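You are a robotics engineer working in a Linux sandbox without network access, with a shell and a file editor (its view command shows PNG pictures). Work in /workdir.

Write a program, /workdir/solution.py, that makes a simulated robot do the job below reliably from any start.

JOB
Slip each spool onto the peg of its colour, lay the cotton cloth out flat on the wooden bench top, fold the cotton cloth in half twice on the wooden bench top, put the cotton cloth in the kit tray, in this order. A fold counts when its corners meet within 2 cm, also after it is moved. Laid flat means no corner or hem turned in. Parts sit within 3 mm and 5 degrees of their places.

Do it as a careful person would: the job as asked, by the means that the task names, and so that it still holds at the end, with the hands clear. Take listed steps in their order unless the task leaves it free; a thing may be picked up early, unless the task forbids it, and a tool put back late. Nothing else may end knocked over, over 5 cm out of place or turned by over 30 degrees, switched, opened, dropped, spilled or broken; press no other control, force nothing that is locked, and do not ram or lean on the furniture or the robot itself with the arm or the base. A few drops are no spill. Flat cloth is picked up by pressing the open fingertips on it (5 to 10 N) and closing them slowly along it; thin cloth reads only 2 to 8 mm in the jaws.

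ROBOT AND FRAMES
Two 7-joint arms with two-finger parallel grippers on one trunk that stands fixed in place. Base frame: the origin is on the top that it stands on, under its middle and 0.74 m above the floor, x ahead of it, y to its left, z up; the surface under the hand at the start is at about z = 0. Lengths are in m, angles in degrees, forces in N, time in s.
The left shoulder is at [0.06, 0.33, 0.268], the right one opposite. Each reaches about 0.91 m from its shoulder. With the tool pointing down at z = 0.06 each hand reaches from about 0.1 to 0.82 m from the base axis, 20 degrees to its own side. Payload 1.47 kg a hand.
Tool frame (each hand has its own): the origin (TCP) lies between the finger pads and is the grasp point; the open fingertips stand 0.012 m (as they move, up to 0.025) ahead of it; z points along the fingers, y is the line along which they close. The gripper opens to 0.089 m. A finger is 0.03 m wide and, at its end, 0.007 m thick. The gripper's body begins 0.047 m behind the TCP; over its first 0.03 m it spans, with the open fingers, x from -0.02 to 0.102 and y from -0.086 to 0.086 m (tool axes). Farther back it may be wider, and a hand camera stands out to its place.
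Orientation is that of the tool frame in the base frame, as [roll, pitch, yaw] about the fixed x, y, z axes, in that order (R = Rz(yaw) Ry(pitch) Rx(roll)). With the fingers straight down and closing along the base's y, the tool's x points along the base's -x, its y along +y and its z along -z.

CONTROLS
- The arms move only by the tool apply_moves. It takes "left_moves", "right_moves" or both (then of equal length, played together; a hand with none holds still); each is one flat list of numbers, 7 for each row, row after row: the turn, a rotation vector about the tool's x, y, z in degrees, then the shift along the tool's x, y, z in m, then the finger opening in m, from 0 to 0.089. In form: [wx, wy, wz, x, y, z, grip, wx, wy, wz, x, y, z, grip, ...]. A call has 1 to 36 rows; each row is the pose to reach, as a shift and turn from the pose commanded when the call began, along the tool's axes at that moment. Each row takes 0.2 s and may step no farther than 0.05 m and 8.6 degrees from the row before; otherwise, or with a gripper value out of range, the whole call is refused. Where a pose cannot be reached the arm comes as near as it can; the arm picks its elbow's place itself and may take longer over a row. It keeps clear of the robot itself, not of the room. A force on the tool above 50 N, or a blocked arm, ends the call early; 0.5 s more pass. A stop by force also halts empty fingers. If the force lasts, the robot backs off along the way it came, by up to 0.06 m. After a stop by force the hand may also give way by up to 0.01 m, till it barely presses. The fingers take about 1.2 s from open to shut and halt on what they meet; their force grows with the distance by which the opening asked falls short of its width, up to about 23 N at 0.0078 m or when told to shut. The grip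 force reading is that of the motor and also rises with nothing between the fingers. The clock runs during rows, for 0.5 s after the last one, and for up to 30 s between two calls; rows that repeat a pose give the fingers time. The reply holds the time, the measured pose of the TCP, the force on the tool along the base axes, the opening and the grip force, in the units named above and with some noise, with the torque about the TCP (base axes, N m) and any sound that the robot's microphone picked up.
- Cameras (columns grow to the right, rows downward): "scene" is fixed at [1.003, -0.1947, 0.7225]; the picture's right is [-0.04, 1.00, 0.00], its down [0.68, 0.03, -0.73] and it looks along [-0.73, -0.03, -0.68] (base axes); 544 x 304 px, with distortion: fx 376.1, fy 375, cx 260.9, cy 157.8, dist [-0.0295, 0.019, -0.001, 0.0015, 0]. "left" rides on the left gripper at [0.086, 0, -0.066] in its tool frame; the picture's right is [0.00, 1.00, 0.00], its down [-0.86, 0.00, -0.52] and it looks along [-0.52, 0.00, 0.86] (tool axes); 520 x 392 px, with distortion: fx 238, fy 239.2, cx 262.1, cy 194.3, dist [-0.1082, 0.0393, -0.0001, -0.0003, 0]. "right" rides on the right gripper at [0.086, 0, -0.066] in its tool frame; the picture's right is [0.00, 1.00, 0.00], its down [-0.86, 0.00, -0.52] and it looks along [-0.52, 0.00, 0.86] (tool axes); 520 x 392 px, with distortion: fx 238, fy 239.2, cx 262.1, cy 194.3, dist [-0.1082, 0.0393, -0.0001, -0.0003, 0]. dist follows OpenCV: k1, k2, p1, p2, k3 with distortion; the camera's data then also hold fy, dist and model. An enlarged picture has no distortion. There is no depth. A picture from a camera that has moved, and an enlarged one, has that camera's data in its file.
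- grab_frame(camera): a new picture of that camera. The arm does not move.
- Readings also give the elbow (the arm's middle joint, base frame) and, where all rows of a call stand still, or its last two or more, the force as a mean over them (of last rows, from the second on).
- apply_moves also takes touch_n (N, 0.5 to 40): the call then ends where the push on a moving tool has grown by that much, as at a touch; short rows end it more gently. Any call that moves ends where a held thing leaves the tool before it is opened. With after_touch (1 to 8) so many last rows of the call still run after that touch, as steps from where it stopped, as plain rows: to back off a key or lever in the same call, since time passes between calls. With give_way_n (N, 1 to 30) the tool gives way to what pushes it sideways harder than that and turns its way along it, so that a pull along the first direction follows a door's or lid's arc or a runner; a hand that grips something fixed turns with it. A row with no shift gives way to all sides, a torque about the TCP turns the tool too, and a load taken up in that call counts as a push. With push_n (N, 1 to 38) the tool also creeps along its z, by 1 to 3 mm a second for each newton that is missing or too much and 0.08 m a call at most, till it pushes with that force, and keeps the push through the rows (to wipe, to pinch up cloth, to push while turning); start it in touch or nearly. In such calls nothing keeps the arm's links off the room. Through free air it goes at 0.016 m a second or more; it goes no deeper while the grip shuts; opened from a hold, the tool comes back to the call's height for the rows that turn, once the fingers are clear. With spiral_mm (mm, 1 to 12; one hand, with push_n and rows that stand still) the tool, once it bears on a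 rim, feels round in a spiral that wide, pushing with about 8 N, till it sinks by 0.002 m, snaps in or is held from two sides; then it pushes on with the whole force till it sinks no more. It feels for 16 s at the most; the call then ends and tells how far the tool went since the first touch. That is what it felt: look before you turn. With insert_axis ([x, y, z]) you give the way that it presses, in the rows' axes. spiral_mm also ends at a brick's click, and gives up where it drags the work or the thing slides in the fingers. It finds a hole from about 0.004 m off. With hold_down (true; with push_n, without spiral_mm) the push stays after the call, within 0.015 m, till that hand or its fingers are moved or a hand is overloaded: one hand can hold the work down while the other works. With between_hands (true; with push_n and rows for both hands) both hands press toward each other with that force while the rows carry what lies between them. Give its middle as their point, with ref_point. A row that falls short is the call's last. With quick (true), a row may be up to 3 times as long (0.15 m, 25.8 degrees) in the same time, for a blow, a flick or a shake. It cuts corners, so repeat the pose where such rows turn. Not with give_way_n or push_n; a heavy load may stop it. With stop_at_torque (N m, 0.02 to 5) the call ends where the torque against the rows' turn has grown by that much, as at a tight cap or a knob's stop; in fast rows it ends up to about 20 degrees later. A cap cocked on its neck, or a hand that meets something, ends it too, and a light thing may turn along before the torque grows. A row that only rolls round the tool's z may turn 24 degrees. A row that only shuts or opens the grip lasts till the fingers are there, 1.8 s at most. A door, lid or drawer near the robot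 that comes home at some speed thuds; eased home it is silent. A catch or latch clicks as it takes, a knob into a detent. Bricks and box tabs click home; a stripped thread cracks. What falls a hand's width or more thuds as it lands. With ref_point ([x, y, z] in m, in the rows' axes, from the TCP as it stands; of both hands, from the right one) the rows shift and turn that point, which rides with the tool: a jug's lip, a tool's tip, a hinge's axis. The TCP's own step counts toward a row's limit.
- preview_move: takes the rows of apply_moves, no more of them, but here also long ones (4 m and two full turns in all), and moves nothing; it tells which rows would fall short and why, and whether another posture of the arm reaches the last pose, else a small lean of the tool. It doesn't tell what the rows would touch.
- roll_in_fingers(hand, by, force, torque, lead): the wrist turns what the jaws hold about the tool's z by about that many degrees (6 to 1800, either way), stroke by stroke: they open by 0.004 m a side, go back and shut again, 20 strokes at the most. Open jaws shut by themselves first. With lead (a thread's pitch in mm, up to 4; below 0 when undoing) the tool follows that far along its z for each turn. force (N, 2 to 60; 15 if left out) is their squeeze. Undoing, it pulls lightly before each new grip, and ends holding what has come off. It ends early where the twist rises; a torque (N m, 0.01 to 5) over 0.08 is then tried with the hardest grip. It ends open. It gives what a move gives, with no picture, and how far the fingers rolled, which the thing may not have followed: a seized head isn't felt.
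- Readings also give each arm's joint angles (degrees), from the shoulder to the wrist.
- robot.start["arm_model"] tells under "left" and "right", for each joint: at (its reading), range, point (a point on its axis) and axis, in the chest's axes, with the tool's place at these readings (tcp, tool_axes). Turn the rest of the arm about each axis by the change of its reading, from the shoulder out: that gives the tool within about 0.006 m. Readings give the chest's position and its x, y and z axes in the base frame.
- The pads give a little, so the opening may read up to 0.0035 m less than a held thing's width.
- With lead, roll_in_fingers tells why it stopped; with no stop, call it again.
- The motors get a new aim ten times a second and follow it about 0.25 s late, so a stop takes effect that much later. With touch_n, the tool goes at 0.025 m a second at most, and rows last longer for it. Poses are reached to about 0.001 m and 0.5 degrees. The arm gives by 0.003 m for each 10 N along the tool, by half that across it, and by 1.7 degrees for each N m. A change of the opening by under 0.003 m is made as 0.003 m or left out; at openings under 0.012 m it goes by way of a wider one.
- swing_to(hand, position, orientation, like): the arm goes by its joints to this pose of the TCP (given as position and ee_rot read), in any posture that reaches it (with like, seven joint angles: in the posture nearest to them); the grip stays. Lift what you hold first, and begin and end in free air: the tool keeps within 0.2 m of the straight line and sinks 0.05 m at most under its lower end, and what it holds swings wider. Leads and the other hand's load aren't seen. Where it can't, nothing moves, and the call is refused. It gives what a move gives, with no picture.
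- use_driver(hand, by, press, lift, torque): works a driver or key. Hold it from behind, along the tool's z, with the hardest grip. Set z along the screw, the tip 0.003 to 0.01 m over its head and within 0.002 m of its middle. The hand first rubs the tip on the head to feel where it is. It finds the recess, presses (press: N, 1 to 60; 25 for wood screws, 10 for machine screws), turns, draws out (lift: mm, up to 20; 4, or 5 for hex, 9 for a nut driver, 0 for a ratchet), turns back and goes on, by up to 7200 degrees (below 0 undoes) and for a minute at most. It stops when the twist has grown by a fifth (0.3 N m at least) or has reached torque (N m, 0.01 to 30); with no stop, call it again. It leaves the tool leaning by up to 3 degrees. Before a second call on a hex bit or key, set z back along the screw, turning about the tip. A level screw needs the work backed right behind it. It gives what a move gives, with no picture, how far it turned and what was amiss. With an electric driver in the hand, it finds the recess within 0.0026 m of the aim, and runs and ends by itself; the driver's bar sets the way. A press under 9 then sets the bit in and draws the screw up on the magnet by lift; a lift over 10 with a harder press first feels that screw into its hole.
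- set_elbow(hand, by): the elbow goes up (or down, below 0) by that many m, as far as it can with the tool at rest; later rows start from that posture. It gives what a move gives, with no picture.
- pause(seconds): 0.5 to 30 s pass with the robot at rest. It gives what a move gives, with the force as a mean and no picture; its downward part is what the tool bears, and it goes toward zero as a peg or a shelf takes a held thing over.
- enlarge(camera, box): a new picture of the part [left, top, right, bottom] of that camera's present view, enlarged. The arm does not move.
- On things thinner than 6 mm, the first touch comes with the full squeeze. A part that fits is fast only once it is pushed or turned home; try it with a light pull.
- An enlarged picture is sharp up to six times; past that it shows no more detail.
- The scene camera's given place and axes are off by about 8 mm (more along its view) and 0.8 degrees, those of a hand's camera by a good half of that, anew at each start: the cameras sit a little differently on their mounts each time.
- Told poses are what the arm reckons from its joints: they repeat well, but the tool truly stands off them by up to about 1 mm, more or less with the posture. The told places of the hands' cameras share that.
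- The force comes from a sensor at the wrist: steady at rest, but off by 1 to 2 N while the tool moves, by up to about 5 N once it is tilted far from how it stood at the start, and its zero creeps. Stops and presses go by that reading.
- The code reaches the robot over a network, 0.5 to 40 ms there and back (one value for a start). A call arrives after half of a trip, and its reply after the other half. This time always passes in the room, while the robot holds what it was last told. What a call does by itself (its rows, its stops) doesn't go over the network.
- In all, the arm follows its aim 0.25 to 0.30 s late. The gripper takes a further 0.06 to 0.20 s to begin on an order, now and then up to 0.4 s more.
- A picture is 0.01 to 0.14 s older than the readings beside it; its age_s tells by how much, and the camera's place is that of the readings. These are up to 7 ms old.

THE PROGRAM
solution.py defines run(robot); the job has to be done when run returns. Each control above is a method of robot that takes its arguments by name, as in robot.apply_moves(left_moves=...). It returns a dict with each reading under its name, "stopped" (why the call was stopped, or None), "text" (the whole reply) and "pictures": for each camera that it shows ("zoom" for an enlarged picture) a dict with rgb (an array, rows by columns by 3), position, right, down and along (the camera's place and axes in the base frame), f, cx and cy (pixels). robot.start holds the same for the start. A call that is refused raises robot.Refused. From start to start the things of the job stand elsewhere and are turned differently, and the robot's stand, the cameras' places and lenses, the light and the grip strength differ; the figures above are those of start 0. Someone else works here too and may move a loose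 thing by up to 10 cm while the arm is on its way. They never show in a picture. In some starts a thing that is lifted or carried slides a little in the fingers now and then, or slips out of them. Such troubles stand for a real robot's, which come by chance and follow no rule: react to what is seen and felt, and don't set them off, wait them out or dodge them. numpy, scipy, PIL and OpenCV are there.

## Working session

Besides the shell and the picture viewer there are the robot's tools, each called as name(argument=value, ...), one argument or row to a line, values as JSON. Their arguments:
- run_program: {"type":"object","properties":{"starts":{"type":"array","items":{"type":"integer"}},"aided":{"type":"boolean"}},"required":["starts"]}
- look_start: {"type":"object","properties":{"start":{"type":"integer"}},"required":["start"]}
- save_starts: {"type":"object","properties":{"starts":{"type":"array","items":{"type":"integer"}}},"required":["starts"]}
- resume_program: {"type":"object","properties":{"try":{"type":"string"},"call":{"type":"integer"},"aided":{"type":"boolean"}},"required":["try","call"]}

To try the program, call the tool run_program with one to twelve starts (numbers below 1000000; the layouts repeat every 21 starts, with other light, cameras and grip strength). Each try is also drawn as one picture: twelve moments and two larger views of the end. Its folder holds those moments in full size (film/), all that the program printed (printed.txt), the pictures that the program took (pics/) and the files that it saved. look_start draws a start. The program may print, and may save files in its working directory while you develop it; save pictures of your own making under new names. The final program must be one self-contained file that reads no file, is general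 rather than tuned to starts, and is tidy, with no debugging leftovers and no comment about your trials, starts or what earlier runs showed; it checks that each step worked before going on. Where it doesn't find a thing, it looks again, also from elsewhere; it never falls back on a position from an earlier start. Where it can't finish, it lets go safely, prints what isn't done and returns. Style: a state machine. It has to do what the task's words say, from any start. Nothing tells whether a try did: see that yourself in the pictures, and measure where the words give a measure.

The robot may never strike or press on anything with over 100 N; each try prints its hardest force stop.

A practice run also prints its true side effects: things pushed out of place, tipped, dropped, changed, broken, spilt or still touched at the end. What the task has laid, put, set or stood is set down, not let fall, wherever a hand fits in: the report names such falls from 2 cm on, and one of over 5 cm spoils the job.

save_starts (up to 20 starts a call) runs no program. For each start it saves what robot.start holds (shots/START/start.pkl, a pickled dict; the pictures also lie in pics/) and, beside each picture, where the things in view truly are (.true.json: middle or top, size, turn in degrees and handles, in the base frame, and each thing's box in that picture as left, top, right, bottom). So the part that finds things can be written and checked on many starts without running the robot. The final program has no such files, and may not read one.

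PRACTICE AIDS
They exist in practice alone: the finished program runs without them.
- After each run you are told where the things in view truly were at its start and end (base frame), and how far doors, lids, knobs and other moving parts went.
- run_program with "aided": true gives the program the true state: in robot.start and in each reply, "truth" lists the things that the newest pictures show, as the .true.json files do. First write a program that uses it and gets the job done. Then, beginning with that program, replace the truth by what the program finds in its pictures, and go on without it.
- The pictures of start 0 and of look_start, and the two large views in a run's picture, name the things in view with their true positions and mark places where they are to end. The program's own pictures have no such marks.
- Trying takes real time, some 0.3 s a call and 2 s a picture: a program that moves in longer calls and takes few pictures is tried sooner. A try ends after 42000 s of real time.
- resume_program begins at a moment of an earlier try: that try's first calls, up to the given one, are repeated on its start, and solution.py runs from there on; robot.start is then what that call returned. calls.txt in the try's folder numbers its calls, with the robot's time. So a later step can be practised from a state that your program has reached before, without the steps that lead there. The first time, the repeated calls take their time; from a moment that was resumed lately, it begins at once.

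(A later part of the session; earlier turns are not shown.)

```bash
cd /workdir; wc -l src/*.py; cat src/a_arms.py src/b_sight.py
```

```text
   470 src/a_arms.py
   235 src/b_sight.py
   130 src/c_kit.py
   168 src/d_outline.py
   151 src/e_bench.py
   138 src/f_spools.py
   364 src/g_cloth.py
   287 src/h_folds.py
   140 src/i_job.py
  2083 total
"""Spools onto their pegs; cloth laid flat, folded twice and put in the kit tray."""
import collections
import contextlib
import copy
import itertools

import cv2
import numpy as np
from scipy import ndimage, optimize, spatial
from scipy.spatial.transform import Rotation

HANDS = ('left', 'right')
SIDE = {'left': 1, 'right': -1}
OTHER = {'left': 'right', 'right': 'left'}
OPEN = 0.089
DOWN = np.diag([-1.0, 1.0, -1.0])


# ---------------------------------------------------------------- small geometry

def unit(v):
    v = np.asarray(v, float)
    return v / max(np.linalg.norm(v), 1e-12)


def perp(v):
    return np.array([-v[1], v[0]])


def bearing(v):
    return float(np.degrees(np.arctan2(v[1], v[0])))


def towards(angle):
    return np.array([np.cos(np.radians(angle)), np.sin(np.radians(angle))])


def wrap(angle):
    return (angle + 180.0) % 360.0 - 180.0


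def dist(a, b):
    return float(np.linalg.norm(np.asarray(a) - np.asarray(b)))


def turn_between(a, b):
    return float(np.degrees(np.arccos(np.clip((np.trace(a.T @ b) - 1) / 2, -1, 1))))


def tool_axes(yaw, lean_x=0.0, lean_y=0.0):
    """Fingers down, the hand camera looking towards `yaw`; then the fingers lean towards x and y."""
    lean, turn = Rotation.from_rotvec([[lean_y, -lean_x, 0], [0, 0, yaw]], degrees=True).as_matrix()
    return lean @ turn @ DOWN


def finger_reach(grip):
    """How far the fingertips stand ahead of the TCP at this opening."""
    return 0.0245 - 0.0125 * np.clip((grip - 0.035) / 0.054, 0, 1) ** 1.6


def fingertips(pose):
    """From the TCP to the middle between the fingertips, at the height of their lowest edge."""
    rot = tool_axes(*pose[3:6])
    return finger_reach(pose[6]) * rot[:, 2] - [0, 0, 0.012 * abs(rot[2, 0]) + (pose[6] / 2 + 0.006) * abs(rot[2, 1])]


def at_height(way, z, **more):
    return dict(way, tip=[*way['tip'][:2], z], **more)


class Trouble(Exception):
    """A step did not go as planned; the state machine looks again and decides anew."""


# ---------------------------------------------------------------- the arms

class Arm:
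    """Kinematics of one arm, and its shape as a set of balls."""
    LINKS = [.065, .065, .07, .055, .055, .055, .065, .06, .05, .05, .05, .055, .05, .06, .056, .056]
    BODY = np.array([[0, 0, -.19, .048], [0, .04, -.165, .028], [0, .018, -.135, .04], [0, -.018, -.135, .04], [0, .022, -.09, .034],
                     [0, -.022, -.09, .034], [-.028, 0, -.11, .034], [.093, 0, -.073, .025], [.06, 0, -.1, .022]])
    FINGERS = np.array([[i * x, j * y, z, r] for i in (1, -1) for j in (1, -1)
                        for x, y, z, r in ((.009, .003, -.006, .009), (.008, .008, -.02, .012), (.004, .014, -.038, .016), (.001, .02, -.06, .022))])
    RADII = np.r_[LINKS, BODY[:, 3], FINGERS[:, 3]]
    HAND, PALM = slice(16, None), slice(16, 25)
    LENGTH = 0.247
    WRIST_BEND = -8, 124

    def __init__(self, hand, model, chest):
        self.hand = hand
        self.at = np.array(model['at'])
        self.low, self.high = np.array(model['range']).T
        self.axis = np.array([unit(a) for a in model['axis']])
        self.point = np.array(model['point']) + chest
        self.tcp = np.array(model['tcp']) + chest
        self.tool = Rotation.from_matrix(np.array(model['tool_axes']).T).as_matrix()
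        self.base = self.point[0, :2]

    def forward(self, q):
        turns = Rotation.from_rotvec(self.axis * (q - self.at)[:, None], degrees=True).as_matrix()
        rot, shift, points, axes = np.eye(3), np.zeros(3), [], []
        for turn, axis, point in zip(turns, self.axis, self.point):
            points.append(rot @ point + shift)
            axes.append(rot @ axis)
            shift = shift + rot @ (point - turn @ point)
            rot = rot @ turn
        return np.array(points), np.array(axes), rot @ self.tcp + shift, rot @ self.tool

    def inverse(self, q, position, rot, steps=12, free=1.0):
        """The joints that reach the pose with the least motion from q, or None. `free` is zero for joints that are to stay."""
        q = np.array(q, float)
        for _ in range(steps):
            points, axes, here, now = self.forward(q)
            error = np.r_[position - here, 0.3 * Rotation.from_matrix(rot @ now.T).as_rotvec()]
            if np.linalg.norm(error) < 5e-4:
                return q
            jac = np.vstack([np.cross(axes, position - points).T, 0.3 * axes.T]) * free
            step = np.degrees(jac.T @ np.linalg.solve(jac @ jac.T + 1e-5 * np.eye(6), error))
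            q += step * min(1.0, 20 / np.abs(step).max())
        return None

    def excess(self, q, margin=True):
        """How far each joint is outside its range; with a margin, outside the range in which it moves easily."""
        low, high = self.low + 4 * margin, self.high - 4 * margin
        if margin:
            low[5], high[5] = self.WRIST_BEND
        return np.maximum(low - q, q - high)

    def balls(self, q, grip):
        points, axes, tcp, rot = self.forward(q)
        shoulder, upper, elbow, wrist = points[0], points[2], points[3], points[4]
        bend = wrist + axes[4] * ((elbow - wrist) @ axes[4])
        top = tcp + rot[:, 2] * ((wrist - tcp) @ rot[:, 2])
        links = [shoulder * [1, 1, 0.2], shoulder * [1, 1, 0.6], shoulder,
                 0.67 * shoulder + 0.33 * upper, 0.33 * shoulder + 0.67 * upper, upper, elbow, bend,
                 0.75 * bend + 0.25 * wrist, 0.5 * (bend + wrist), 0.25 * bend + 0.75 * wrist, wrist, top,
                 elbow + 0.09 * SIDE[self.hand] * axes[3], shoulder + 0.042 * axes[1], shoulder - 0.042 * axes[1]]
        fingers = self.FINGERS[:, :3] + np.sign(self.FINGERS[:, :3]) * [0, grip / 2, 0] + [0, 0, finger_reach(grip)]
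        hand = np.vstack([self.BODY[:, :3] * [1, SIDE[self.hand], 1], fingers])
        return np.vstack([links, tcp + hand @ rot.T])

    def azimuth(self, position):
        return bearing(position[:2] - self.base)

    def ease(self, pose, recline):
        """Leans the tool so that the arm is not stretched out, nor its upper part reclined by more than this."""
        pose = pose.copy()
        for _ in range(30):
            along = tool_axes(*pose[3:6])[:, 2]
            top = pose[:3] - self.LENGTH * along - self.point[0]
            out = unit(top[:2])
            wrist = np.array([np.linalg.norm(top[:2]), top[2]]) - 0.076 * unit([-along[2], along[:2] @ out])
            span = np.linalg.norm(wrist)
            opening = np.arccos(np.clip((span ** 2 - 0.0347) / (0.5954 * span), -1, 1))
            back = np.degrees(np.arctan2(wrist[1], wrist[0]) + opening) - 79.8
            if span > 0.632:
                pose[4:6] += 2 * out
            elif back > recline or span < 0.146:
                pose[4:6] -= 2 * out
            else:
                break
        return pose


class Rig:
    """Moves the two arms through waypoints, after playing each path through on the arm model.

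    A pose is [x, y, z, yaw, lean_x, lean_y, opening]. A waypoint is a dict of what changes:
    p (place), tip (place of the fingertips), z, by (shift), yaw, lean, grip; rows and step slow it down; ease lets the tool lean.
    """
    REAR_LIMIT = -0.175
    RACK_FRONT = 0.08
    ELBOW_SWAY = 0.14
    SWING_HEIGHT = 0.16
    POLE = np.array([[0.0, 0.0, z, r] for z, r in [(.04, .06), (.1, .06)] + [(z, .03) for z in np.arange(.15, .9, .04)]])

    def __init__(self, robot):
        self.robot = robot
        self.now = robot.start
        chest = np.array(self.now['chest position'])
        self.arm = {h: Arm(h, self.now['arm_model'][h], chest) for h in HANDS}
        self.grip = {h: min(self.width(h), OPEN) for h in HANDS}
        self.front, self.right_edge = 0.75, -0.47
        self.things = self.POLE
        self.barred = []

    def call(self, control, **arguments):
        try:
            reply = getattr(self.robot, control)(**arguments)
        except self.robot.Refused as refusal:
            raise Trouble(f'{control} was refused: {refusal}')
        if 'left_position' in reply:
            self.now = reply
        return reply

    def position(self, hand):
        return np.array(self.now[hand + '_position'], float)

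    def axes(self, hand):
        return Rotation.from_euler('xyz', self.now[hand + '_ee_rot'], degrees=True).as_matrix()

    def joints(self, hand):
        return np.array(self.now[hand + '_joint angles'], float)

    def width(self, hand):
        return self.now[hand + '_width']

    def borne(self, hand):
        """The upward force on the tool."""
        return self.now[hand + '_force'][2]

    def empty(self, hand):
        """Whether the fingers are shut on nothing."""
        return self.grip[hand] < 0.004 and self.width(hand) < 0.001

    def pose(self, hand):
        rot = self.axes(hand)
        lean = unit(rot[:2, 2]) * np.degrees(np.arccos(np.clip(-rot[2, 2], -1, 1)))
        upright = DOWN @ tool_axes(0, *lean).T @ rot @ DOWN
        return np.array([*self.position(hand), bearing(upright[:, 0]), *lean, self.grip[hand]])

    def state(self):
        return {h: (self.pose(h), self.joints(h)) for h in HANDS}

    def _next_pose(self, hand, pose, way, recline):
        arm, goal = self.arm[hand], pose.copy()
        aim = np.add(way.get('p', way.get('tip', goal[:3])), way.get('by', 0.0))
        aim[2] = way.get('z', aim[2])
        goal[4:6] = way.get('lean', goal[4:6])
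        goal[6] = way.get('grip', goal[6])
        goal[3] += wrap(way.get('yaw', goal[3]) - goal[3])
        for _ in range(2 if way.get('ease') else 0):
            goal[:3] = aim - ('tip' in way) * fingertips(goal)
            goal = arm.ease(goal, recline)
        goal[:3] = aim - ('tip' in way) * fingertips(goal)
        return goal

    def pose_at(self, hand, way, recline=29):
        """The pose at a waypoint, whatever the pose before it."""
        return self._next_pose(hand, np.r_[self.pose(hand)[:4], 0, 0, self.grip[hand]], way, recline)

    def gap(self, balls):
        """How far the arms are from each other, from the bench and what stands on it, from the wall and rack behind, and from swaying out."""
        radii = Arm.RADII
        apart = spatial.distance.cdist(balls['left'], balls['right']) - radii[:, None] - radii - 0.012
        apart[Arm.HAND, Arm.HAND] += 0.012
        gaps = [apart.min()]
        beside = np.maximum(balls['right'][:, :2] - [self.RACK_FRONT, self.right_edge - 0.015], 0)
        gaps.append((np.linalg.norm(beside, axis=1) - radii).min())
        for own in balls.values():
            gaps.append((own[:, 0] - radii).min() - self.REAR_LIMIT)
            gaps.append((np.linalg.norm(np.maximum(own[Arm.PALM, ::2] - [self.front, 0], 0), axis=1) - radii[Arm.PALM]).min())
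            gaps.append(self.ELBOW_SWAY - abs((own[5, :2] - own[2, :2]) @ perp(unit(own[11, :2] - own[2, :2]))))
            gaps.append((spatial.distance.cdist(own, self.things[:, :3]) - radii[:, None] - self.things[:, 3]).min())
            gaps.append((np.linalg.norm(own[Arm.HAND, None] - own[:3], axis=2) - radii[Arm.HAND, None] - radii[:3]).min() + 0.015)
        return min(gaps)

    @contextlib.contextmanager
    def minding(self, balls):
        """For a while, paths keep clear of these balls too."""
        before, self.things = self.things, np.vstack([self.things, balls])
        try:
            yield
        finally:
            self.things = before

    def plan(self, ways, state=None, margin=True):
        """Rows for the hands and the state after them, or None if the path cannot be followed safely.

        Paths are chosen with a margin, so that small errors in the state do not bar them later.
        """
        ways = {h: [w] if isinstance(w, dict) else w for h, w in ways.items()}
        eased = any(way.get('ease') for own in ways.values() for way in own)
        for recline in (29, 21, 12) if eased else (29,):
            planned = self._play(ways, dict(state or self.state()), recline, margin)
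            if planned:
                return planned
        return None

    def _play(self, ways, state, recline, margin, step=0.047, turn=7.7):
        balls = {h: self.arm[h].balls(state[h][1], state[h][0][6]) for h in HANDS}
        least = min(0.0, self.gap(balls) - 0.004) - (0 if margin else 0.008)
        slack = {h: np.maximum(self.arm[h].excess(state[h][1], margin) + 2, 0) for h in ways}
        rows = {h: [] for h in ways}
        for index in range(max(map(len, ways.values()))):
            legs, count = {}, 1
            for hand, own in ways.items():
                way = own[index] if index < len(own) else {}
                pose = state[hand][0]
                change = self._next_pose(hand, pose, way, recline) - pose
                swept = 10 * turn_between(*(tool_axes(*(pose + t * change)[3:6]) for t in (0.45, 0.55)))
                count = max(count, way.get('rows', 1), int(np.ceil(swept / turn)),
                            int(np.ceil(np.linalg.norm(change[:3]) / way.get('step', step))))
                legs[hand] = pose, change
            for k in range(1, count + 1):
                for hand, (pose, change) in legs.items():
                    row = pose + change * k / count
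                    rows[hand].append(row)
                    if k % 2 == 0 or k == count:
                        q = self.arm[hand].inverse(state[hand][1], row[:3], tool_axes(*row[3:6]))
                        if q is None or np.any(self.arm[hand].excess(q, margin) > slack[hand]):
                            return None
                        state[hand] = row, q
                        balls[hand] = self.arm[hand].balls(q, row[6])
                if (k % 2 == 0 or k == count) and self.gap(balls) < least:
                    return None
        return rows, state

    def can(self, *stages, state=None):
        """The state after these stages of waypoints, or None."""
        state = state or self.state()
        for ways in stages:
            planned = self.plan(ways, state)
            if planned is None:
                return None
            state = planned[1]
        return state

    def move(self, ways, **options):
        """Follows the waypoints, going on if a thing reported lost is still held. Returns why the motion was stopped, or None."""
        planned = self.plan(ways) or self.plan(ways, margin=False)
        if planned is None:
            raise Trouble('no safe path')
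        rows, alarms = {hand: np.array(own) for hand, own in planned[0].items()}, 0
        while any(map(len, rows.values())):
            stopped, done = self._send({hand: own[:36] for hand, own in rows.items()}, options), 36
            if stopped:
                alarms += 1
                if 'left the tool' not in stopped or alarms > 3 or any(map(self.empty, rows)):
                    return stopped
< truncated lines 342-421 >
...     return True

    def _lifts(self, hands, z):
        """Stages that take those of the hands up that are lower than z, and the state after them."""
        stages, state = [], self.state()
        for hand in hands:
            if state[hand][0][2] < z - 0.01:
                outward = 0.04 * towards(self.arm[hand].azimuth(state[hand][0]))
                for more in ({}, dict(lean=(0, 0)), dict(by=[*-outward, 0]), dict(by=[*outward, 0])):
                    stage = {hand: dict(z=z, ease=True, **more)}
                    after = self.can(stage, state=state)
                    if after:
                        stages, state = stages + [stage], after
                        break
        return stages, state

    def rise(self, hands, z):
        """Lifts low hands. One that is stopped on its way up draws back towards its own side."""
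        for stage in self._lifts(hands, z)[0]:
            stopped = self.move(stage)
            if stopped:
                self.move({hand: dict(by=[0, 0.07 * SIDE[hand], 0.01]) for hand in stage})
                raise Trouble(stopped)

    def reach(self, ways, *stages):
        """Takes empty hands through free air to these waypoints, elbows up, if the stages can follow. Returns whether it did."""
        goal = self.stance(ways)
        if not goal or not self.can(*stages, state=goal):
            return False
        final = {h: dict(p=goal[h][0][:3], yaw=goal[h][0][3], lean=goal[h][0][4:6], grip=goal[h][0][6]) for h in ways}
        after = self.can(final)
        if not (after and all(np.abs(after[h][1] - goal[h][1]).max() < 14 for h in ways) and self.can(*stages, state=after)):
            route = self._route(final, stages)
            if route is None:
                return False
            self.rise(final, self.SWING_HEIGHT)
            if not all(self.swing(*swing) for swing in route):
                return self.reach(ways, *stages)
        final = {h: way for h, way in final.items() if dist(self.position(h), way['p']) > 0.003 or abs(self.grip[h] - way['grip']) > 0.002
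                 or turn_between(self.axes(h), tool_axes(way['yaw'], *way['lean'])) > 2}
        if final:
            self.go(final)
        return True

    def _route(self, final, stages):
        """Swings that end near these waypoints, if need be by way of a roomy pose in front of the arm, or None."""
        state = self._lifts(final, self.SWING_HEIGHT)[1]
        roomy = {h: np.array([0.52, 0.33 * SIDE[h], 0.28, 180, 0, 0, self.grip[h]]) for h in final}
        for back in (0.0, 0.06, -0.06):
            near = self.stance({h: dict(way, by=[*(-back * towards(self.arm[h].azimuth(way['p']))), 0], z=max(way['p'][2], self.SWING_HEIGHT),
                                        ease=way['p'][2] < self.SWING_HEIGHT) for h, way in final.items()})
            if not near or not self.can(final, *stages, state=near):
                continue
            moving = [h for h in final if np.abs(state[h][1] - near[h][1]).max() > 3]
            moving.sort(key=lambda h: -dist(near[h][0][:2], self.arm[OTHER[h]].base))
            for count, order in itertools.product(range(len(moving) + 1), itertools.permutations(moving)):
                for detour in itertools.permutations(moving, count):
                    route = [(h, roomy[h], self.posture(h, roomy[h])) for h in detour] + [(h, *near[h]) for h in order]
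                    if self._swung(route, state):
                        return route
        return None


# ---------------------------------------------------------------- pictures

class View:
    """A picture with the place of its camera. Its colours are scaled so that the bench's wood is (1, 1, 1).

    `fix` is the mounting error of the camera: a shift and a rotation vector in the frame of the tool.
    """

    def __init__(self, picture, tool, wood, fix=np.zeros(6)):
        self.picture, self.tool, self.wood = picture, tool, wood
        self.rgb = ((picture['rgb'] + 4.0) / wood).astype(np.float32)
        turn = tool @ Rotation.from_rotvec(fix[3:]).as_matrix() @ tool.T
        self.position = np.array(picture['position']) + tool @ fix[:3]
        self.axes = turn @ np.array([picture['right'], picture['down'], picture['along']], float).T
        self.matrix = np.array([[picture['f'], 0, picture['cx']], [0, picture.get('fy', picture['f']), picture['cy']], [0, 0, 1.0]])
        self.lens = np.array(picture.get('dist', np.zeros(5)), float)

    def placed(self, position, axes):
        other = copy.copy(self)
        other.position, other.axes = position, axes
        return other

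    def refixed(self, fix):
        plain = np.array([self.picture[k] for k in ('right', 'down', 'along')], float).T
        return self.placed(self.picture['position'] + self.tool @ fix[:3],
                           self.tool @ Rotation.from_rotvec(fix[3:]).as_matrix() @ self.tool.T @ plain)

    def project(self, points):
        seen = (np.asarray(points, float) - self.position) @ self.axes
        flat = seen[..., :2] / np.maximum(seen[..., 2:], 1e-3)
        x, y = np.moveaxis(np.clip(flat, -2, 2), -1, 0)
        k1, k2, p1, p2, k3 = self.lens
        r2 = x * x + y * y
        gain = 1 + r2 * (k1 + r2 * (k2 + r2 * k3))
        bent = np.stack([x * gain + 2 * p1 * x * y + p2 * (r2 + 2 * x * x), y * gain + p1 * (r2 + 2 * y * y) + 2 * p2 * x * y], -1)
        return bent * self.matrix.diagonal()[:2] + self.matrix[:2, 2]

    def ground(self, pixels):
        flat = cv2.undistortPoints(np.asarray(pixels, float).reshape(-1, 1, 2), self.matrix, self.lens)[:, 0]
        rays = np.c_[flat, np.ones(len(flat))] @ self.axes.T
        return self.position[:2] - rays[:, :2] * self.position[2] / np.minimum(rays[:, 2:], -1e-3)

    def middle(self):
        return self.ground([self.matrix[0, 2], 0.7 * self.matrix[1, 2]])[0]

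    def sample(self, places, z):
        """The colours at these places (rows by columns by 2) and heights, and which of them are in the picture."""
        pixels = self.project(np.dstack([places, np.broadcast_to(z, places.shape[:2])])).astype(np.float32)
        inside = np.all((pixels > 2) & (pixels < np.array(self.rgb.shape[1::-1]) - 3), axis=-1)
        rgb = cv2.remap(self.rgb, pixels[..., 0], pixels[..., 1], cv2.INTER_CUBIC)
        return np.where(inside[..., None], np.maximum(rgb, 0.02), np.float32(1)), inside


class Chart:
    """A raster over the bench: columns run along `heading`, rows along the direction 90 degrees to its left."""

    def __init__(self, centre, half, step, heading=0.0):
        self.centre, self.step = np.array(centre[:2], float), step
        self.axes = np.array([towards(heading), towards(heading + 90)])
        self.middle = np.round(np.broadcast_to(half, 2) / step)
        columns, rows = np.meshgrid(*(np.arange(2 * m + 1) for m in self.middle))
        self.points = self.place(np.stack([columns, rows], -1))

    def place(self, pixels):
        return self.centre + (np.asarray(pixels) - self.middle) * self.step @ self.axes

    def pixel(self, points):
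        return (np.asarray(points) - self.centre) @ self.axes.T / self.step + self.middle

    def read(self, image, points):
        return ndimage.map_coordinates(image.astype(np.float32), np.moveaxis(self.pixel(points), -1, 0)[::-1], order=1)

    def ring_mean(self, image, inner, outer):
        span = np.arange(-int(outer / self.step), int(outer / self.step) + 1) * self.step
        radius = np.hypot(span, span[:, None])
        ring = (radius >= inner) & (radius <= outer)
        return cv2.filter2D(image.astype(np.float32), -1, ring / ring.sum())

    def peaks(self, score, least, apart):
        best = (score > least) & (score == ndimage.maximum_filter(score, 2 * int(apart / self.step) + 1))
        found = []
        for point in self.points[best][np.argsort(-score[best])]:
            if all(dist(point, other) > apart for other in found):
                found.append(point)
        return found


def blur(image, sigma):
    return cv2.GaussianBlur(image.astype(np.float32), (0, 0), sigma)


def disc(radius):
    return cv2.getStructuringElement(cv2.MORPH_ELLIPSE, (2 * int(radius) + 1,) * 2)


def opened(mask, radius):
    return cv2.morphologyEx(mask.astype(np.uint8), cv2.MORPH_OPEN, disc(radius)) > 0


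def closed(mask, radius):
    return cv2.morphologyEx(mask.astype(np.uint8), cv2.MORPH_CLOSE, disc(radius)) > 0


def tint(rgb):
    return np.log(rgb[..., ::2] / rgb[..., 1:2])


def off_tint(rgb, wanted):
    return np.linalg.norm(tint(rgb) - wanted, axis=-1)


def is_wood(rgb, view):
    """Wood is told by its tint; where it is overexposed, by being still yellowish."""
    red, green, blue = np.moveaxis(rgb * view.wood, -1, 0)
    return (off_tint(rgb, (0, 0)) < 0.17) & (rgb[..., 1] > 0.4) | (red > 250) & (green > 200) & (green > 1.03 * blue)


def wood_colour(rgb):
    """The colour of the wood in a raw picture, or None if there is too little of it."""
    red, green, blue = np.moveaxis(blur(rgb, 1.5), -1, 0)
    wood = (red > 1.12 * blue) & (red > 1.02 * green) & (red < 1.5 * green) & (blue > 0.5 * red) & (red > 70) & (red < 250)
    return np.median(rgb[wood], axis=0) + 4.0 if wood.mean() > 0.2 else None


def wood_grain(chart, view):
    """The fine pattern of the wood as seen on the bench's plane, and where there is wood."""
    rgb, inside = view.sample(chart.points, 0.0)
    wood = cv2.erode((inside & is_wood(blur(rgb, 1), view)).astype(np.uint8), disc(2)).astype(np.float32)
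    light = np.log(rgb[..., 1:].mean(-1))
    grain = (blur(light, 0.8) - blur(light * wood, 4) / (blur(wood, 4) + 1e-6)) * wood
    return np.clip(grain, -0.04, 0.04), wood > 0


def match_grain(chart, first, second, reach, size=14):
    """Patches of wood seen in both pictures: their places in each, and how firmly the grain pins them down."""
    (a, in_a), (b, in_b) = first, second
    both = cv2.blur((in_a & in_b).astype(np.float32), (2 * size + 1,) * 2)
    edge, found = size + reach, []
    for row, column in itertools.product(*(range(edge, length - edge, size) for length in a.shape)):
        if both[row, column] < 0.9:
            continue
        patch = a[row - size:row + size + 1, column - size:column + size + 1]
        score = cv2.matchTemplate(b[row - edge:row + edge + 1, column - edge:column + edge + 1], patch, cv2.TM_CCOEFF_NORMED)
        i, j = np.unravel_index(score.argmax(), score.shape)
        if score[i, j] < 0.55 or not (0 < i < 2 * reach and 0 < j < 2 * reach):
            continue
        s = score[i - 1:i + 2, j - 1:j + 2].astype(float)
        cross = (s[2, 2] + s[0, 0] - s[2, 0] - s[0, 2]) / 4
        peak = -np.array([[s[1, 0] + s[1, 2] - 2 * s[1, 1], cross], [cross, s[0, 1] + s[2, 1] - 2 * s[1, 1]]])
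        if np.linalg.eigvalsh(peak)[0] > 0.005:
            shift = np.linalg.solve(peak, [(s[1, 2] - s[1, 0]) / 2, (s[2, 1] - s[0, 1]) / 2]) + [j - reach, i - reach]
            found.append(([*chart.place([column, row]), 0], [*chart.place([column, row] + shift), 0],
                          np.linalg.cholesky(peak / (1.05 - s[1, 1])) / chart.step))
    return found


def calibrate(views, chart, bare):
    """The mounting error that makes the bare wood look the same in all views of a hand camera, or None."""
    fix = np.zeros(6)
    for reach in (12, 6, 3):
        now = [view.refixed(fix) for view in views]
        grains = [(grain, wood & bare) for grain, wood in (wood_grain(chart, view) for view in now)]
        pairs = []
        for i, j in itertools.combinations(range(len(views)), 2):
            found = match_grain(chart, grains[i], grains[j], reach)
            if found:
                here, there, firm = map(np.array, zip(*found))
                pairs.append((i, j, now[i].project(here), now[j].project(there), firm))
        if not pairs:
            return None

        def misfit(guess):
            seen = [view.refixed(guess) for view in views]
            apart = [np.einsum('ni,nij->nj', seen[i].ground(a) - seen[j].ground(b), firm).ravel() for i, j, a, b, firm in pairs]
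            return np.concatenate(apart + [guess / 0.04])

        for scale in (0.2 * reach, 0.05 * reach):
            fix = optimize.least_squares(misfit, fix, loss='cauchy', f_scale=scale, x_scale=0.01, ftol=1e-5).x
    agreeing = np.sum(np.abs(misfit(fix)).reshape(-1, 2).max(1) < 0.4)
    return fix if len(views) >= 3 and agreeing > 60 and np.abs(fix).max() < 0.04 else None


def bench_edges(views, chart):
    """The front and the right edge of the bench: beyond them, the wood of the floor shifts from view to view."""
    alike, power = 0.0, 0.0
    for (a, in_a), (b, in_b) in itertools.combinations([wood_grain(chart, view) for view in views], 2):
        alike, power = alike + a * b, power + (a * a + b * b) / 2 * (in_a & in_b)
    vote = np.where(power > 0, blur(alike, 2) / (blur(power, 2) + 1e-9) - 0.4, -0.02)
    front, right = vote.shape[1] - 1, 0
    for _ in range(2):
        front = np.cumsum(vote[right:].sum(0)).argmax()
        right = len(vote) - 1 - np.cumsum(vote[::-1, :front].sum(1)).argmax()
    return chart.place([front, right]) + [-0.011, 0.015]


class Eyes:
    """The two hand cameras and the fixed one."""
    WOOD = np.array([205.0, 171.0, 140.0])

    def __init__(self, rig):
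        self.rig = rig
        self.fix = {hand: np.zeros(6) for hand in HANDS}
        self.wood, self.mount = {}, {}

    def _view(self, hand, picture):
        wood = wood_colour(picture['rgb'])
        if wood is not None:
            self.wood[hand] = wood
        return View(picture, self.rig.axes(hand), self.wood.get(hand, self.WOOD), self.fix[hand])

    def scene(self):
        picture = self.rig.call('grab_frame', camera='scene')['pictures']['scene']
        wood = wood_colour(picture['rgb'])
        return View(picture, np.eye(3), self.WOOD if wood is None else wood)

    def wide(self, hand):
        view = self._view(hand, self.rig.call('grab_frame', camera=hand)['pictures'][hand])
        plain = view.refixed(np.zeros(6))
        self.mount[hand] = plain.placed(view.tool.T @ (plain.position - self.rig.position(hand)), view.tool.T @ plain.axes)
        return view

    def close(self, hand, centre, half, heights=(0.0,)):
        """An enlarged picture of what lies within `half` of this place."""
        mount, tool = self.mount[hand], self.rig.axes(hand)
        camera = mount.placed(self.rig.position(hand) + tool @ mount.position, tool @ mount.axes)
        pixels = camera.project([[*(centre[:2] + half * towards(a)), z] for a in range(0, 360, 30) for z in heights])
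        frame = np.array(mount.rgb.shape[1::-1])
        size = frame * np.clip((np.ptp(pixels, axis=0) / frame).max(), 0.17, 1.0)
        corner = np.clip((pixels.min(0) + pixels.max(0) - size) / 2, 0, frame - size)
        if size[0] > 0.85 * frame[0]:
            return self.wide(hand)
        box = [int(v) for v in (*corner, *(corner + size))]
        return self._view(hand, self.rig.call('enlarge', camera=hand, box=box)['pictures']['zoom'])
```

```bash
cd /workdir; cat src/c_kit.py src/e_bench.py
```

```text
# ---------------------------------------------------------------- finding the tray and the spools

COLOURS = {'purple': (0.11, 0.72), 'green': (-0.62, -0.12), 'yellow': (0.01, -0.61), 'red': (0.62, 0.08)}
CREAM = (-0.1, 0.02)
TRAY_FLOOR, SPOOL_TOP = 0.006, 0.048
PEG_PITCH = 0.06


def fit_circle(chart, inner, centre, radius, slack):
    """The middle of a circle of about this radius within which `inner` is high."""
    rays = np.array([towards(a) for a in range(0, 360, 6)])
    for reach in (slack, slack / 2):
        radii = radius + np.linspace(-reach, reach, 41)
        fall = -np.gradient(chart.read(inner, centre + rays[:, None] * radii[:, None]), axis=1)
        edge, terms = radii[fall.argmax(1)], np.c_[rays, np.ones(len(rays))]
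        weight = sharp = np.clip(fall.max(1), 1e-6, np.median(fall.max(1)) + 1e-6)
        for _ in range(8):
            fit = np.linalg.lstsq(terms * weight[:, None], edge * weight, rcond=None)[0]
            weight = sharp / np.hypot(1, (terms @ fit - edge) / 0.0003)
        centre, radius = centre + fit[:2], fit[2]
    return centre


def find_spools(view, centre, half, z=SPOOL_TOP):
    """Upright spools with their top at this height: an even ring, cream or overexposed, round a dark hole."""
    chart = Chart(centre, half, float(np.clip(half / 200, 0.0004, 0.0012)))
    rgb, inside = view.sample(chart.points, z)
    light = np.log(blur(rgb, 0.7).min(-1))
    ring = chart.ring_mean(light, 0.0075, 0.0135)
    rough = np.sqrt(np.maximum(chart.ring_mean(light ** 2, 0.0075, 0.0135) - ring ** 2, 0))
    colour = chart.ring_mean(rgb, 0.0075, 0.0135)
    cream = ((off_tint(colour, CREAM) < 0.15) | ((colour * view.wood).min(-1) > 215)) & (chart.ring_mean(inside, 0, 0.0135) > 0.99)
    score = np.minimum(ring - chart.ring_mean(light, 0, 0.004), 0.9) - 3 * rough
    return [fit_circle(chart, -blur(np.exp(light), 1), point, 0.005, 0.0025) for point in chart.peaks(score * cream, 0.15, 0.02)]


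def find_discs(view, centre, half):
    """The coloured discs at the feet of empty pegs, as (place, colour)."""
    chart = Chart(centre, half, float(np.clip(half / 150, 0.0005, 0.0015)))
    rgb = blur(view.sample(chart.points, TRAY_FLOOR + 0.001)[0], 1)
    found = []
    for colour, wanted in COLOURS.items():
        match = off_tint(rgb, wanted) < 0.3
        score = chart.ring_mean(match, 0, 0.018) - chart.ring_mean(match, 0.024, 0.03)
        for point in chart.peaks(score, 0.72, 0.03):
            found.append((fit_circle(chart, tint(rgb) @ unit(wanted), point, 0.021, 0.004), colour))
    return found


def twine_colour(view, spot):
    """The colour on the side of an upright spool that faces the camera, or None."""
    facing = bearing(view.position[:2] - spot)
    around = np.array([[spot + 0.014 * towards(facing + a) for a in range(-50, 51, 5)]] * 12)
    rgb = view.sample(around, np.linspace(TRAY_FLOOR + 0.006, SPOOL_TOP - 0.01, 12)[:, None])[0]
    shares = {colour: np.mean(off_tint(rgb, wanted) < 0.33) for colour, wanted in COLOURS.items()}
    colour = max(shares, key=shares.get)
    return colour if shares[colour] > 0.3 else None


def find_toppled(view, centre, half, colour, peg):
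    """The middle of a spool of this colour that lies on its side away from its peg, and the likelier heading of its axis."""
    chart = Chart(centre, half, half / 200)
    twine = off_tint(blur(view.sample(chart.points, TRAY_FLOOR + 0.02)[0], 1), COLOURS[colour]) < 0.33
    twine = opened(twine & (np.linalg.norm(chart.points - peg, axis=-1) > 0.03), 0.004 / chart.step).astype(np.uint8)
    for contour in sorted(cv2.findContours(twine, cv2.RETR_EXTERNAL, cv2.CHAIN_APPROX_NONE)[0], key=cv2.contourArea, reverse=True):
        if 0.0005 < cv2.contourArea(contour) * chart.step ** 2 < 0.002:
            box = chart.place(cv2.boxPoints(cv2.minAreaRect(contour)))
            return box.mean(0), bearing(max(np.diff(box, axis=0), key=np.linalg.norm))
    raise Trouble(f'the {colour} spool is not in view')


class Tray:
    """The kit tray, placed by its row of pegs. `across` points from the pegs to the large compartment."""

    def __init__(self, pegs, colours, across):
        self.pegs, self.colours = dict(zip(colours, pegs)), colours
        self.along = unit(pegs[-1] - pegs[0])
        self.across = perp(self.along) * np.sign(perp(self.along) @ across)
        self.row = np.mean(pegs, axis=0)
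        self.centre = self.row + 0.1275 * self.across
        self.bay = self.row + 0.159 * self.across
        self.filled, self.loose = [], []

    def distance(self, points):
        """How far these points are outside the tray."""
        local = np.abs((np.asarray(points) - self.centre) @ np.array([self.along, self.across]).T)
        return np.linalg.norm(np.maximum(local - [0.131, 0.161], 0), axis=-1)

    def holds(self, points):
        """Whether all of these points are in the large compartment."""
        return np.abs((points - self.bay) @ np.array([self.along, self.across]).T).max() < 0.138

    def rim_balls(self):
        """The rim, as rows of place and radius."""
        corners = self.centre + np.array([[1, 1], [-1, 1], [-1, -1], [1, -1]]) * [0.128, 0.158] @ [self.along, self.across]
        rim = np.vstack([np.linspace(a, b, 30, endpoint=False) for a, b in zip(corners, np.roll(corners, 1, axis=0))])
        return [[*point, 0.014, 0.008] for point in rim]

    def spool_balls(self):
        return [[*peg, 0.036, 0.02] for peg in self.pegs.values()]


def find_tray(view, centre, half, before=None):
    """The tray with its filled pegs and loose spools, or None. `before` tells the colours of pegs that are covered."""
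    spools = find_spools(view, centre, half)
    marks = [(point, colour) for point, colour in find_discs(view, centre, half) if all(dist(point, s) > 0.012 for s in spools)]
    marks += [(point, None) for point in spools if before]
    best, most = None, 2.5
    for ((a, _), (b, _)), (i, j) in itertools.product(itertools.permutations(marks, 2), itertools.combinations(range(4), 2)):
        if abs(dist(a, b) - (j - i) * PEG_PITCH) > 0.01:
            continue
        slots = a + np.outer(np.arange(4) - i, (b - a) / (j - i))
        hits = {k: mark for k, slot in enumerate(slots) for mark in marks if dist(mark[0], slot) < 0.007}
        colours = before.colours if before else [colour for _, colour in hits.values()]
        if len(set(colours)) < 4 or any(colour not in (None, colours[k]) for k, (_, colour) in hits.items()):
            continue
        step, first = np.polyfit(list(hits), [point for point, _ in hits.values()], 1)
        pegs = first + np.outer(np.arange(4) - 1.5, unit(step) * PEG_PITCH) + 1.5 * step
        loose = [s for s in spools if np.linalg.norm(pegs - s, axis=1).min() > 0.007]
        if before:
            side = perp(step) * np.sign(perp(before.along) @ before.across)
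            worth = len(hits) - dist(pegs, list(before.pegs.values()))
        else:
            side, worth = sum((s - first for s in loose), np.zeros(2)), len(hits) * bool(loose)
        if worth > most:
            best, most = Tray(pegs, colours, side), worth
            best.filled, best.loose = [colours[k] for k, (_, colour) in hits.items() if colour is None], loose
    return best


# ---------------------------------------------------------------- the workplace

class Workplace:
    """The bench, the tray and the cloth as last seen, and the ways to look at them."""
    SURVEY = [(0.45, 0.4, 0.28, -70, 0), (0.45, 0.28, 0.4, 0, 12), (0.48, 0.18, 0.28, 70, 0), (0.5, 0.16, 0.17, 40, 0)]

    def __init__(self, rig):
        self.rig, self.eyes = rig, Eyes(rig)
        self.tray = self.cloth_at = None
        self.dazzled = dict.fromkeys(HANDS, False)

    def tour(self, poses, aside=0.0):
        """Pictures from both hands at each of these mirrored poses. Poses that cannot be reached are tried again after the others."""
        seen = {}
        for pose in poses * 2:
            x, y, z, turn, lean = pose
            ways = {h: dict(p=[x + aside, (y + aside) * SIDE[h], z], yaw=180 + turn * SIDE[h], lean=(lean, 0), grip=OPEN, ease=True) for h in HANDS}
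            if pose not in seen and self.rig.reach(ways):
                seen[pose] = {hand: self.eyes.wide(hand) for hand in HANDS}
        return {hand: [views[hand] for views in seen.values()] for hand in HANDS}

    def survey(self, aside):
        """Finds the tray, the cloth and the edges of the bench, and how the hand cameras sit on their mounts."""
        views = self.tour(self.SURVEY, aside)
        self.tray = self._any_tray(views['left'] + views['right'])
        for hand in HANDS:
            chart = Chart([0.42, 0.3 * SIDE[hand]], [0.3, 0.55], 0.002)
            fix = calibrate(views[hand], chart, self.tray.distance(chart.points) > 0.03)
            if fix is None:
                raise Trouble(f'the {hand} camera sees too little bare wood')
            self.eyes.fix[hand] = fix
            self.dazzled[hand] = np.mean([view.picture['rgb'][..., 1] > 250 for view in views[hand]]) > 0.3
            views[hand] = [view.refixed(fix) for view in views[hand]]
        self.rig.front, self.rig.right_edge = bench_edges(views['right'], Chart([0.5, -0.5], [0.25, 0.5], 0.002))
        self.cloth_at = self._any_cloth(views['right'] + views['left'])

    def _any_tray(self, views):
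        """The tray from these views, or else from a better look at where they show its coloured discs."""
        def better():
            discs = [point for view in views for point, _ in find_discs(view, view.middle(), 0.35)]
            for turn in (0, 35, -35) if discs else ():
                yield self.look(np.median(discs, axis=0), 0.3, turn=turn)

        for view in itertools.chain(sorted(views, key=lambda view: -view.position[2])[:4], better()):
            tray = find_tray(view, view.middle(), 0.35, self.tray)
            if tray:
                return tray
        raise Trouble('the tray is not in view')

    def _any_cloth(self, views):
        seen = []
        for view in views:
            with contextlib.suppress(Trouble):
                seen.append(Cloth(view, view.middle(), 0.5))
        if not seen:
            raise Trouble('the cloth is not in view')
        return max(seen, key=lambda cloth: cloth.area).centre

    def feel_front(self):
        """Finds the front edge of the bench exactly, by touching it lightly with shut fingers."""
        rig = self.rig
        above = dict(tip=[rig.front + 0.04, -0.3, 0.06], yaw=180, lean=(6, 0), grip=0.0)
        down = {'right': at_height(above, -0.015, step=0.006)}
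        if not self.alone('right', above, down):
            raise Trouble('the front edge is out of reach')
        if rig.move(down, touch_n=4):
            rig.front += 0.035
            raise Trouble('the bench reaches further than expected')
        touched = rig.move({'right': dict(by=[-0.05, 0, 0], step=0.004)}, touch_n=3)
        x, _, z = rig.position('right')
        rig.go({'right': [dict(by=[0.02, 0, 0]), dict(z=0.1)]})
        expected, rig.front = rig.front, x - z * np.tan(np.radians(6)) - 0.0185
        if not touched or abs(rig.front - expected) > 0.012:
            raise Trouble('the front edge is not where it was expected')

    def room(self, points):
        """How far these points are from the tray, the robot's feet and the right edge of the bench."""
        posts = [np.linalg.norm(points - post, axis=-1) - 0.075 for post in [arm.base for arm in self.rig.arm.values()] + [(0, 0)]]
        return np.min([points[..., 1] - self.rig.right_edge, self.tray.distance(points), *posts], axis=0)

    def lanes(self, depth, half, wanted=-0.06):
        """Values of y at which the bench is free for `half` to each side and for `depth` from its front edge, the best first."""
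        lane = Chart([self.rig.front - depth / 2, 0], [depth / 2, half], 0.01).points
        rooms = {y: self.room(lane + [0, y]).min() for y in np.arange(-0.6, 0.1, 0.015)}
        free = [y for y, room in rooms.items() if room > 0.004]
        if not free:
            raise Trouble('there is no room for the cloth on the bench')
        return sorted(free, key=lambda y: abs(y - wanted) + 2 * max(0.035 - rooms[y], 0))

    def strain(self, hand, point, near, far):
        """How far this point is outside the ring in which the hand works easily."""
        radius = dist(point, self.rig.arm[hand].base)
        return max(near - radius, 0) + max(radius - far, 0)

    def parked(self, hand, azimuth=5):
        heading = SIDE[hand] * azimuth
        return dict(p=[*(self.rig.arm[hand].base + 0.42 * towards(heading)), 0.27], yaw=heading + 180, grip=OPEN)

    def alone(self, hand, way, *stages):
        """Takes one hand to this waypoint and parks the other clear of it and of the stages after it. Returns whether it did."""
        return any(self.rig.reach({hand: way, OTHER[hand]: self.parked(OTHER[hand], azimuth)}, *stages) for azimuth in (5, 30, 55))

    def look(self, centre, half, heading=None, turn=0, hand=None, grip=OPEN):
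        """A picture from above of what lies within `half` of this place, square to `heading` if that is given.

        It is taken by the hand on that side, unless its camera is overexposed.
        """
        hands = [hand] if hand else sorted(HANDS if centre[1] > 0.05 else HANDS[::-1], key=self.dazzled.get)
        height = np.clip(half / 0.46, 0.25, 0.53)
        for hand, shift in itertools.product(hands, (0, 0.04, -0.04, 0.08, -0.08, 0.12, -0.12, 0.16, -0.16, 0.2, -0.2, 0.25, -0.25)):
            yaw = self.rig.arm[hand].azimuth(centre) + 180 + turn
            if heading is not None:
                yaw += (heading - yaw + 45) % 90 - 45
            lean = (np.degrees(np.arctan2(shift, height)) - 17) * towards(yaw)
            tcp = [*(centre - shift * towards(yaw)), height] - tool_axes(yaw, *lean) @ self.eyes.mount[hand].position
            if self.alone(hand, dict(p=tcp, yaw=yaw, lean=lean, grip=grip)):
                return self.eyes.close(hand, centre, half)
        raise Trouble('no place to look from')

    def see_tray(self, hand=None, grip=OPEN, wide=False):
        for half, turn in ((0.3 if wide else 0.2, 0), (0.3, 35), (0.3, -35)):
            view = self.look(self.tray.centre, half, turn=turn, hand=hand, grip=grip)
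            tray = find_tray(view, self.tray.centre, half + 0.05, self.tray)
            if tray:
                self.tray = tray
                return view
        raise Trouble('the tray is not in view')

    def mind_tray(self):
        """Keeps the hands clear of the tray and its spools, wherever the parked left hand now sees them."""
        view = self.eyes.wide('left')
        self.tray = find_tray(view, self.tray.centre, 0.3, self.tray) or self.tray
        self.rig.things = np.vstack([Rig.POLE, self.tray.rim_balls(), self.tray.spool_balls()])

    def see_cloth(self, half=0.25, heading=None):
        """The cloth from above; where a part of it is out of sight, from elsewhere too."""
        seen = []
        for turn in (0, 0, 40, -40):
            try:
                seen.append(Cloth(self.look(self.cloth_at, half, heading, turn), self.cloth_at, half + 0.1))
            except Trouble:
                self.cloth_at, heading = self._any_cloth(sum(self.tour(self.SURVEY[:3]).values(), [])), None
                continue
            self.cloth_at, half, heading = seen[-1].centre, min(half + 0.06, 0.3), None
            if not seen[-1].cut.any():
                return seen[-1]
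        if not seen:
            raise Trouble('the cloth is not in view')
        return max(seen, key=lambda cloth: cloth.area)
```

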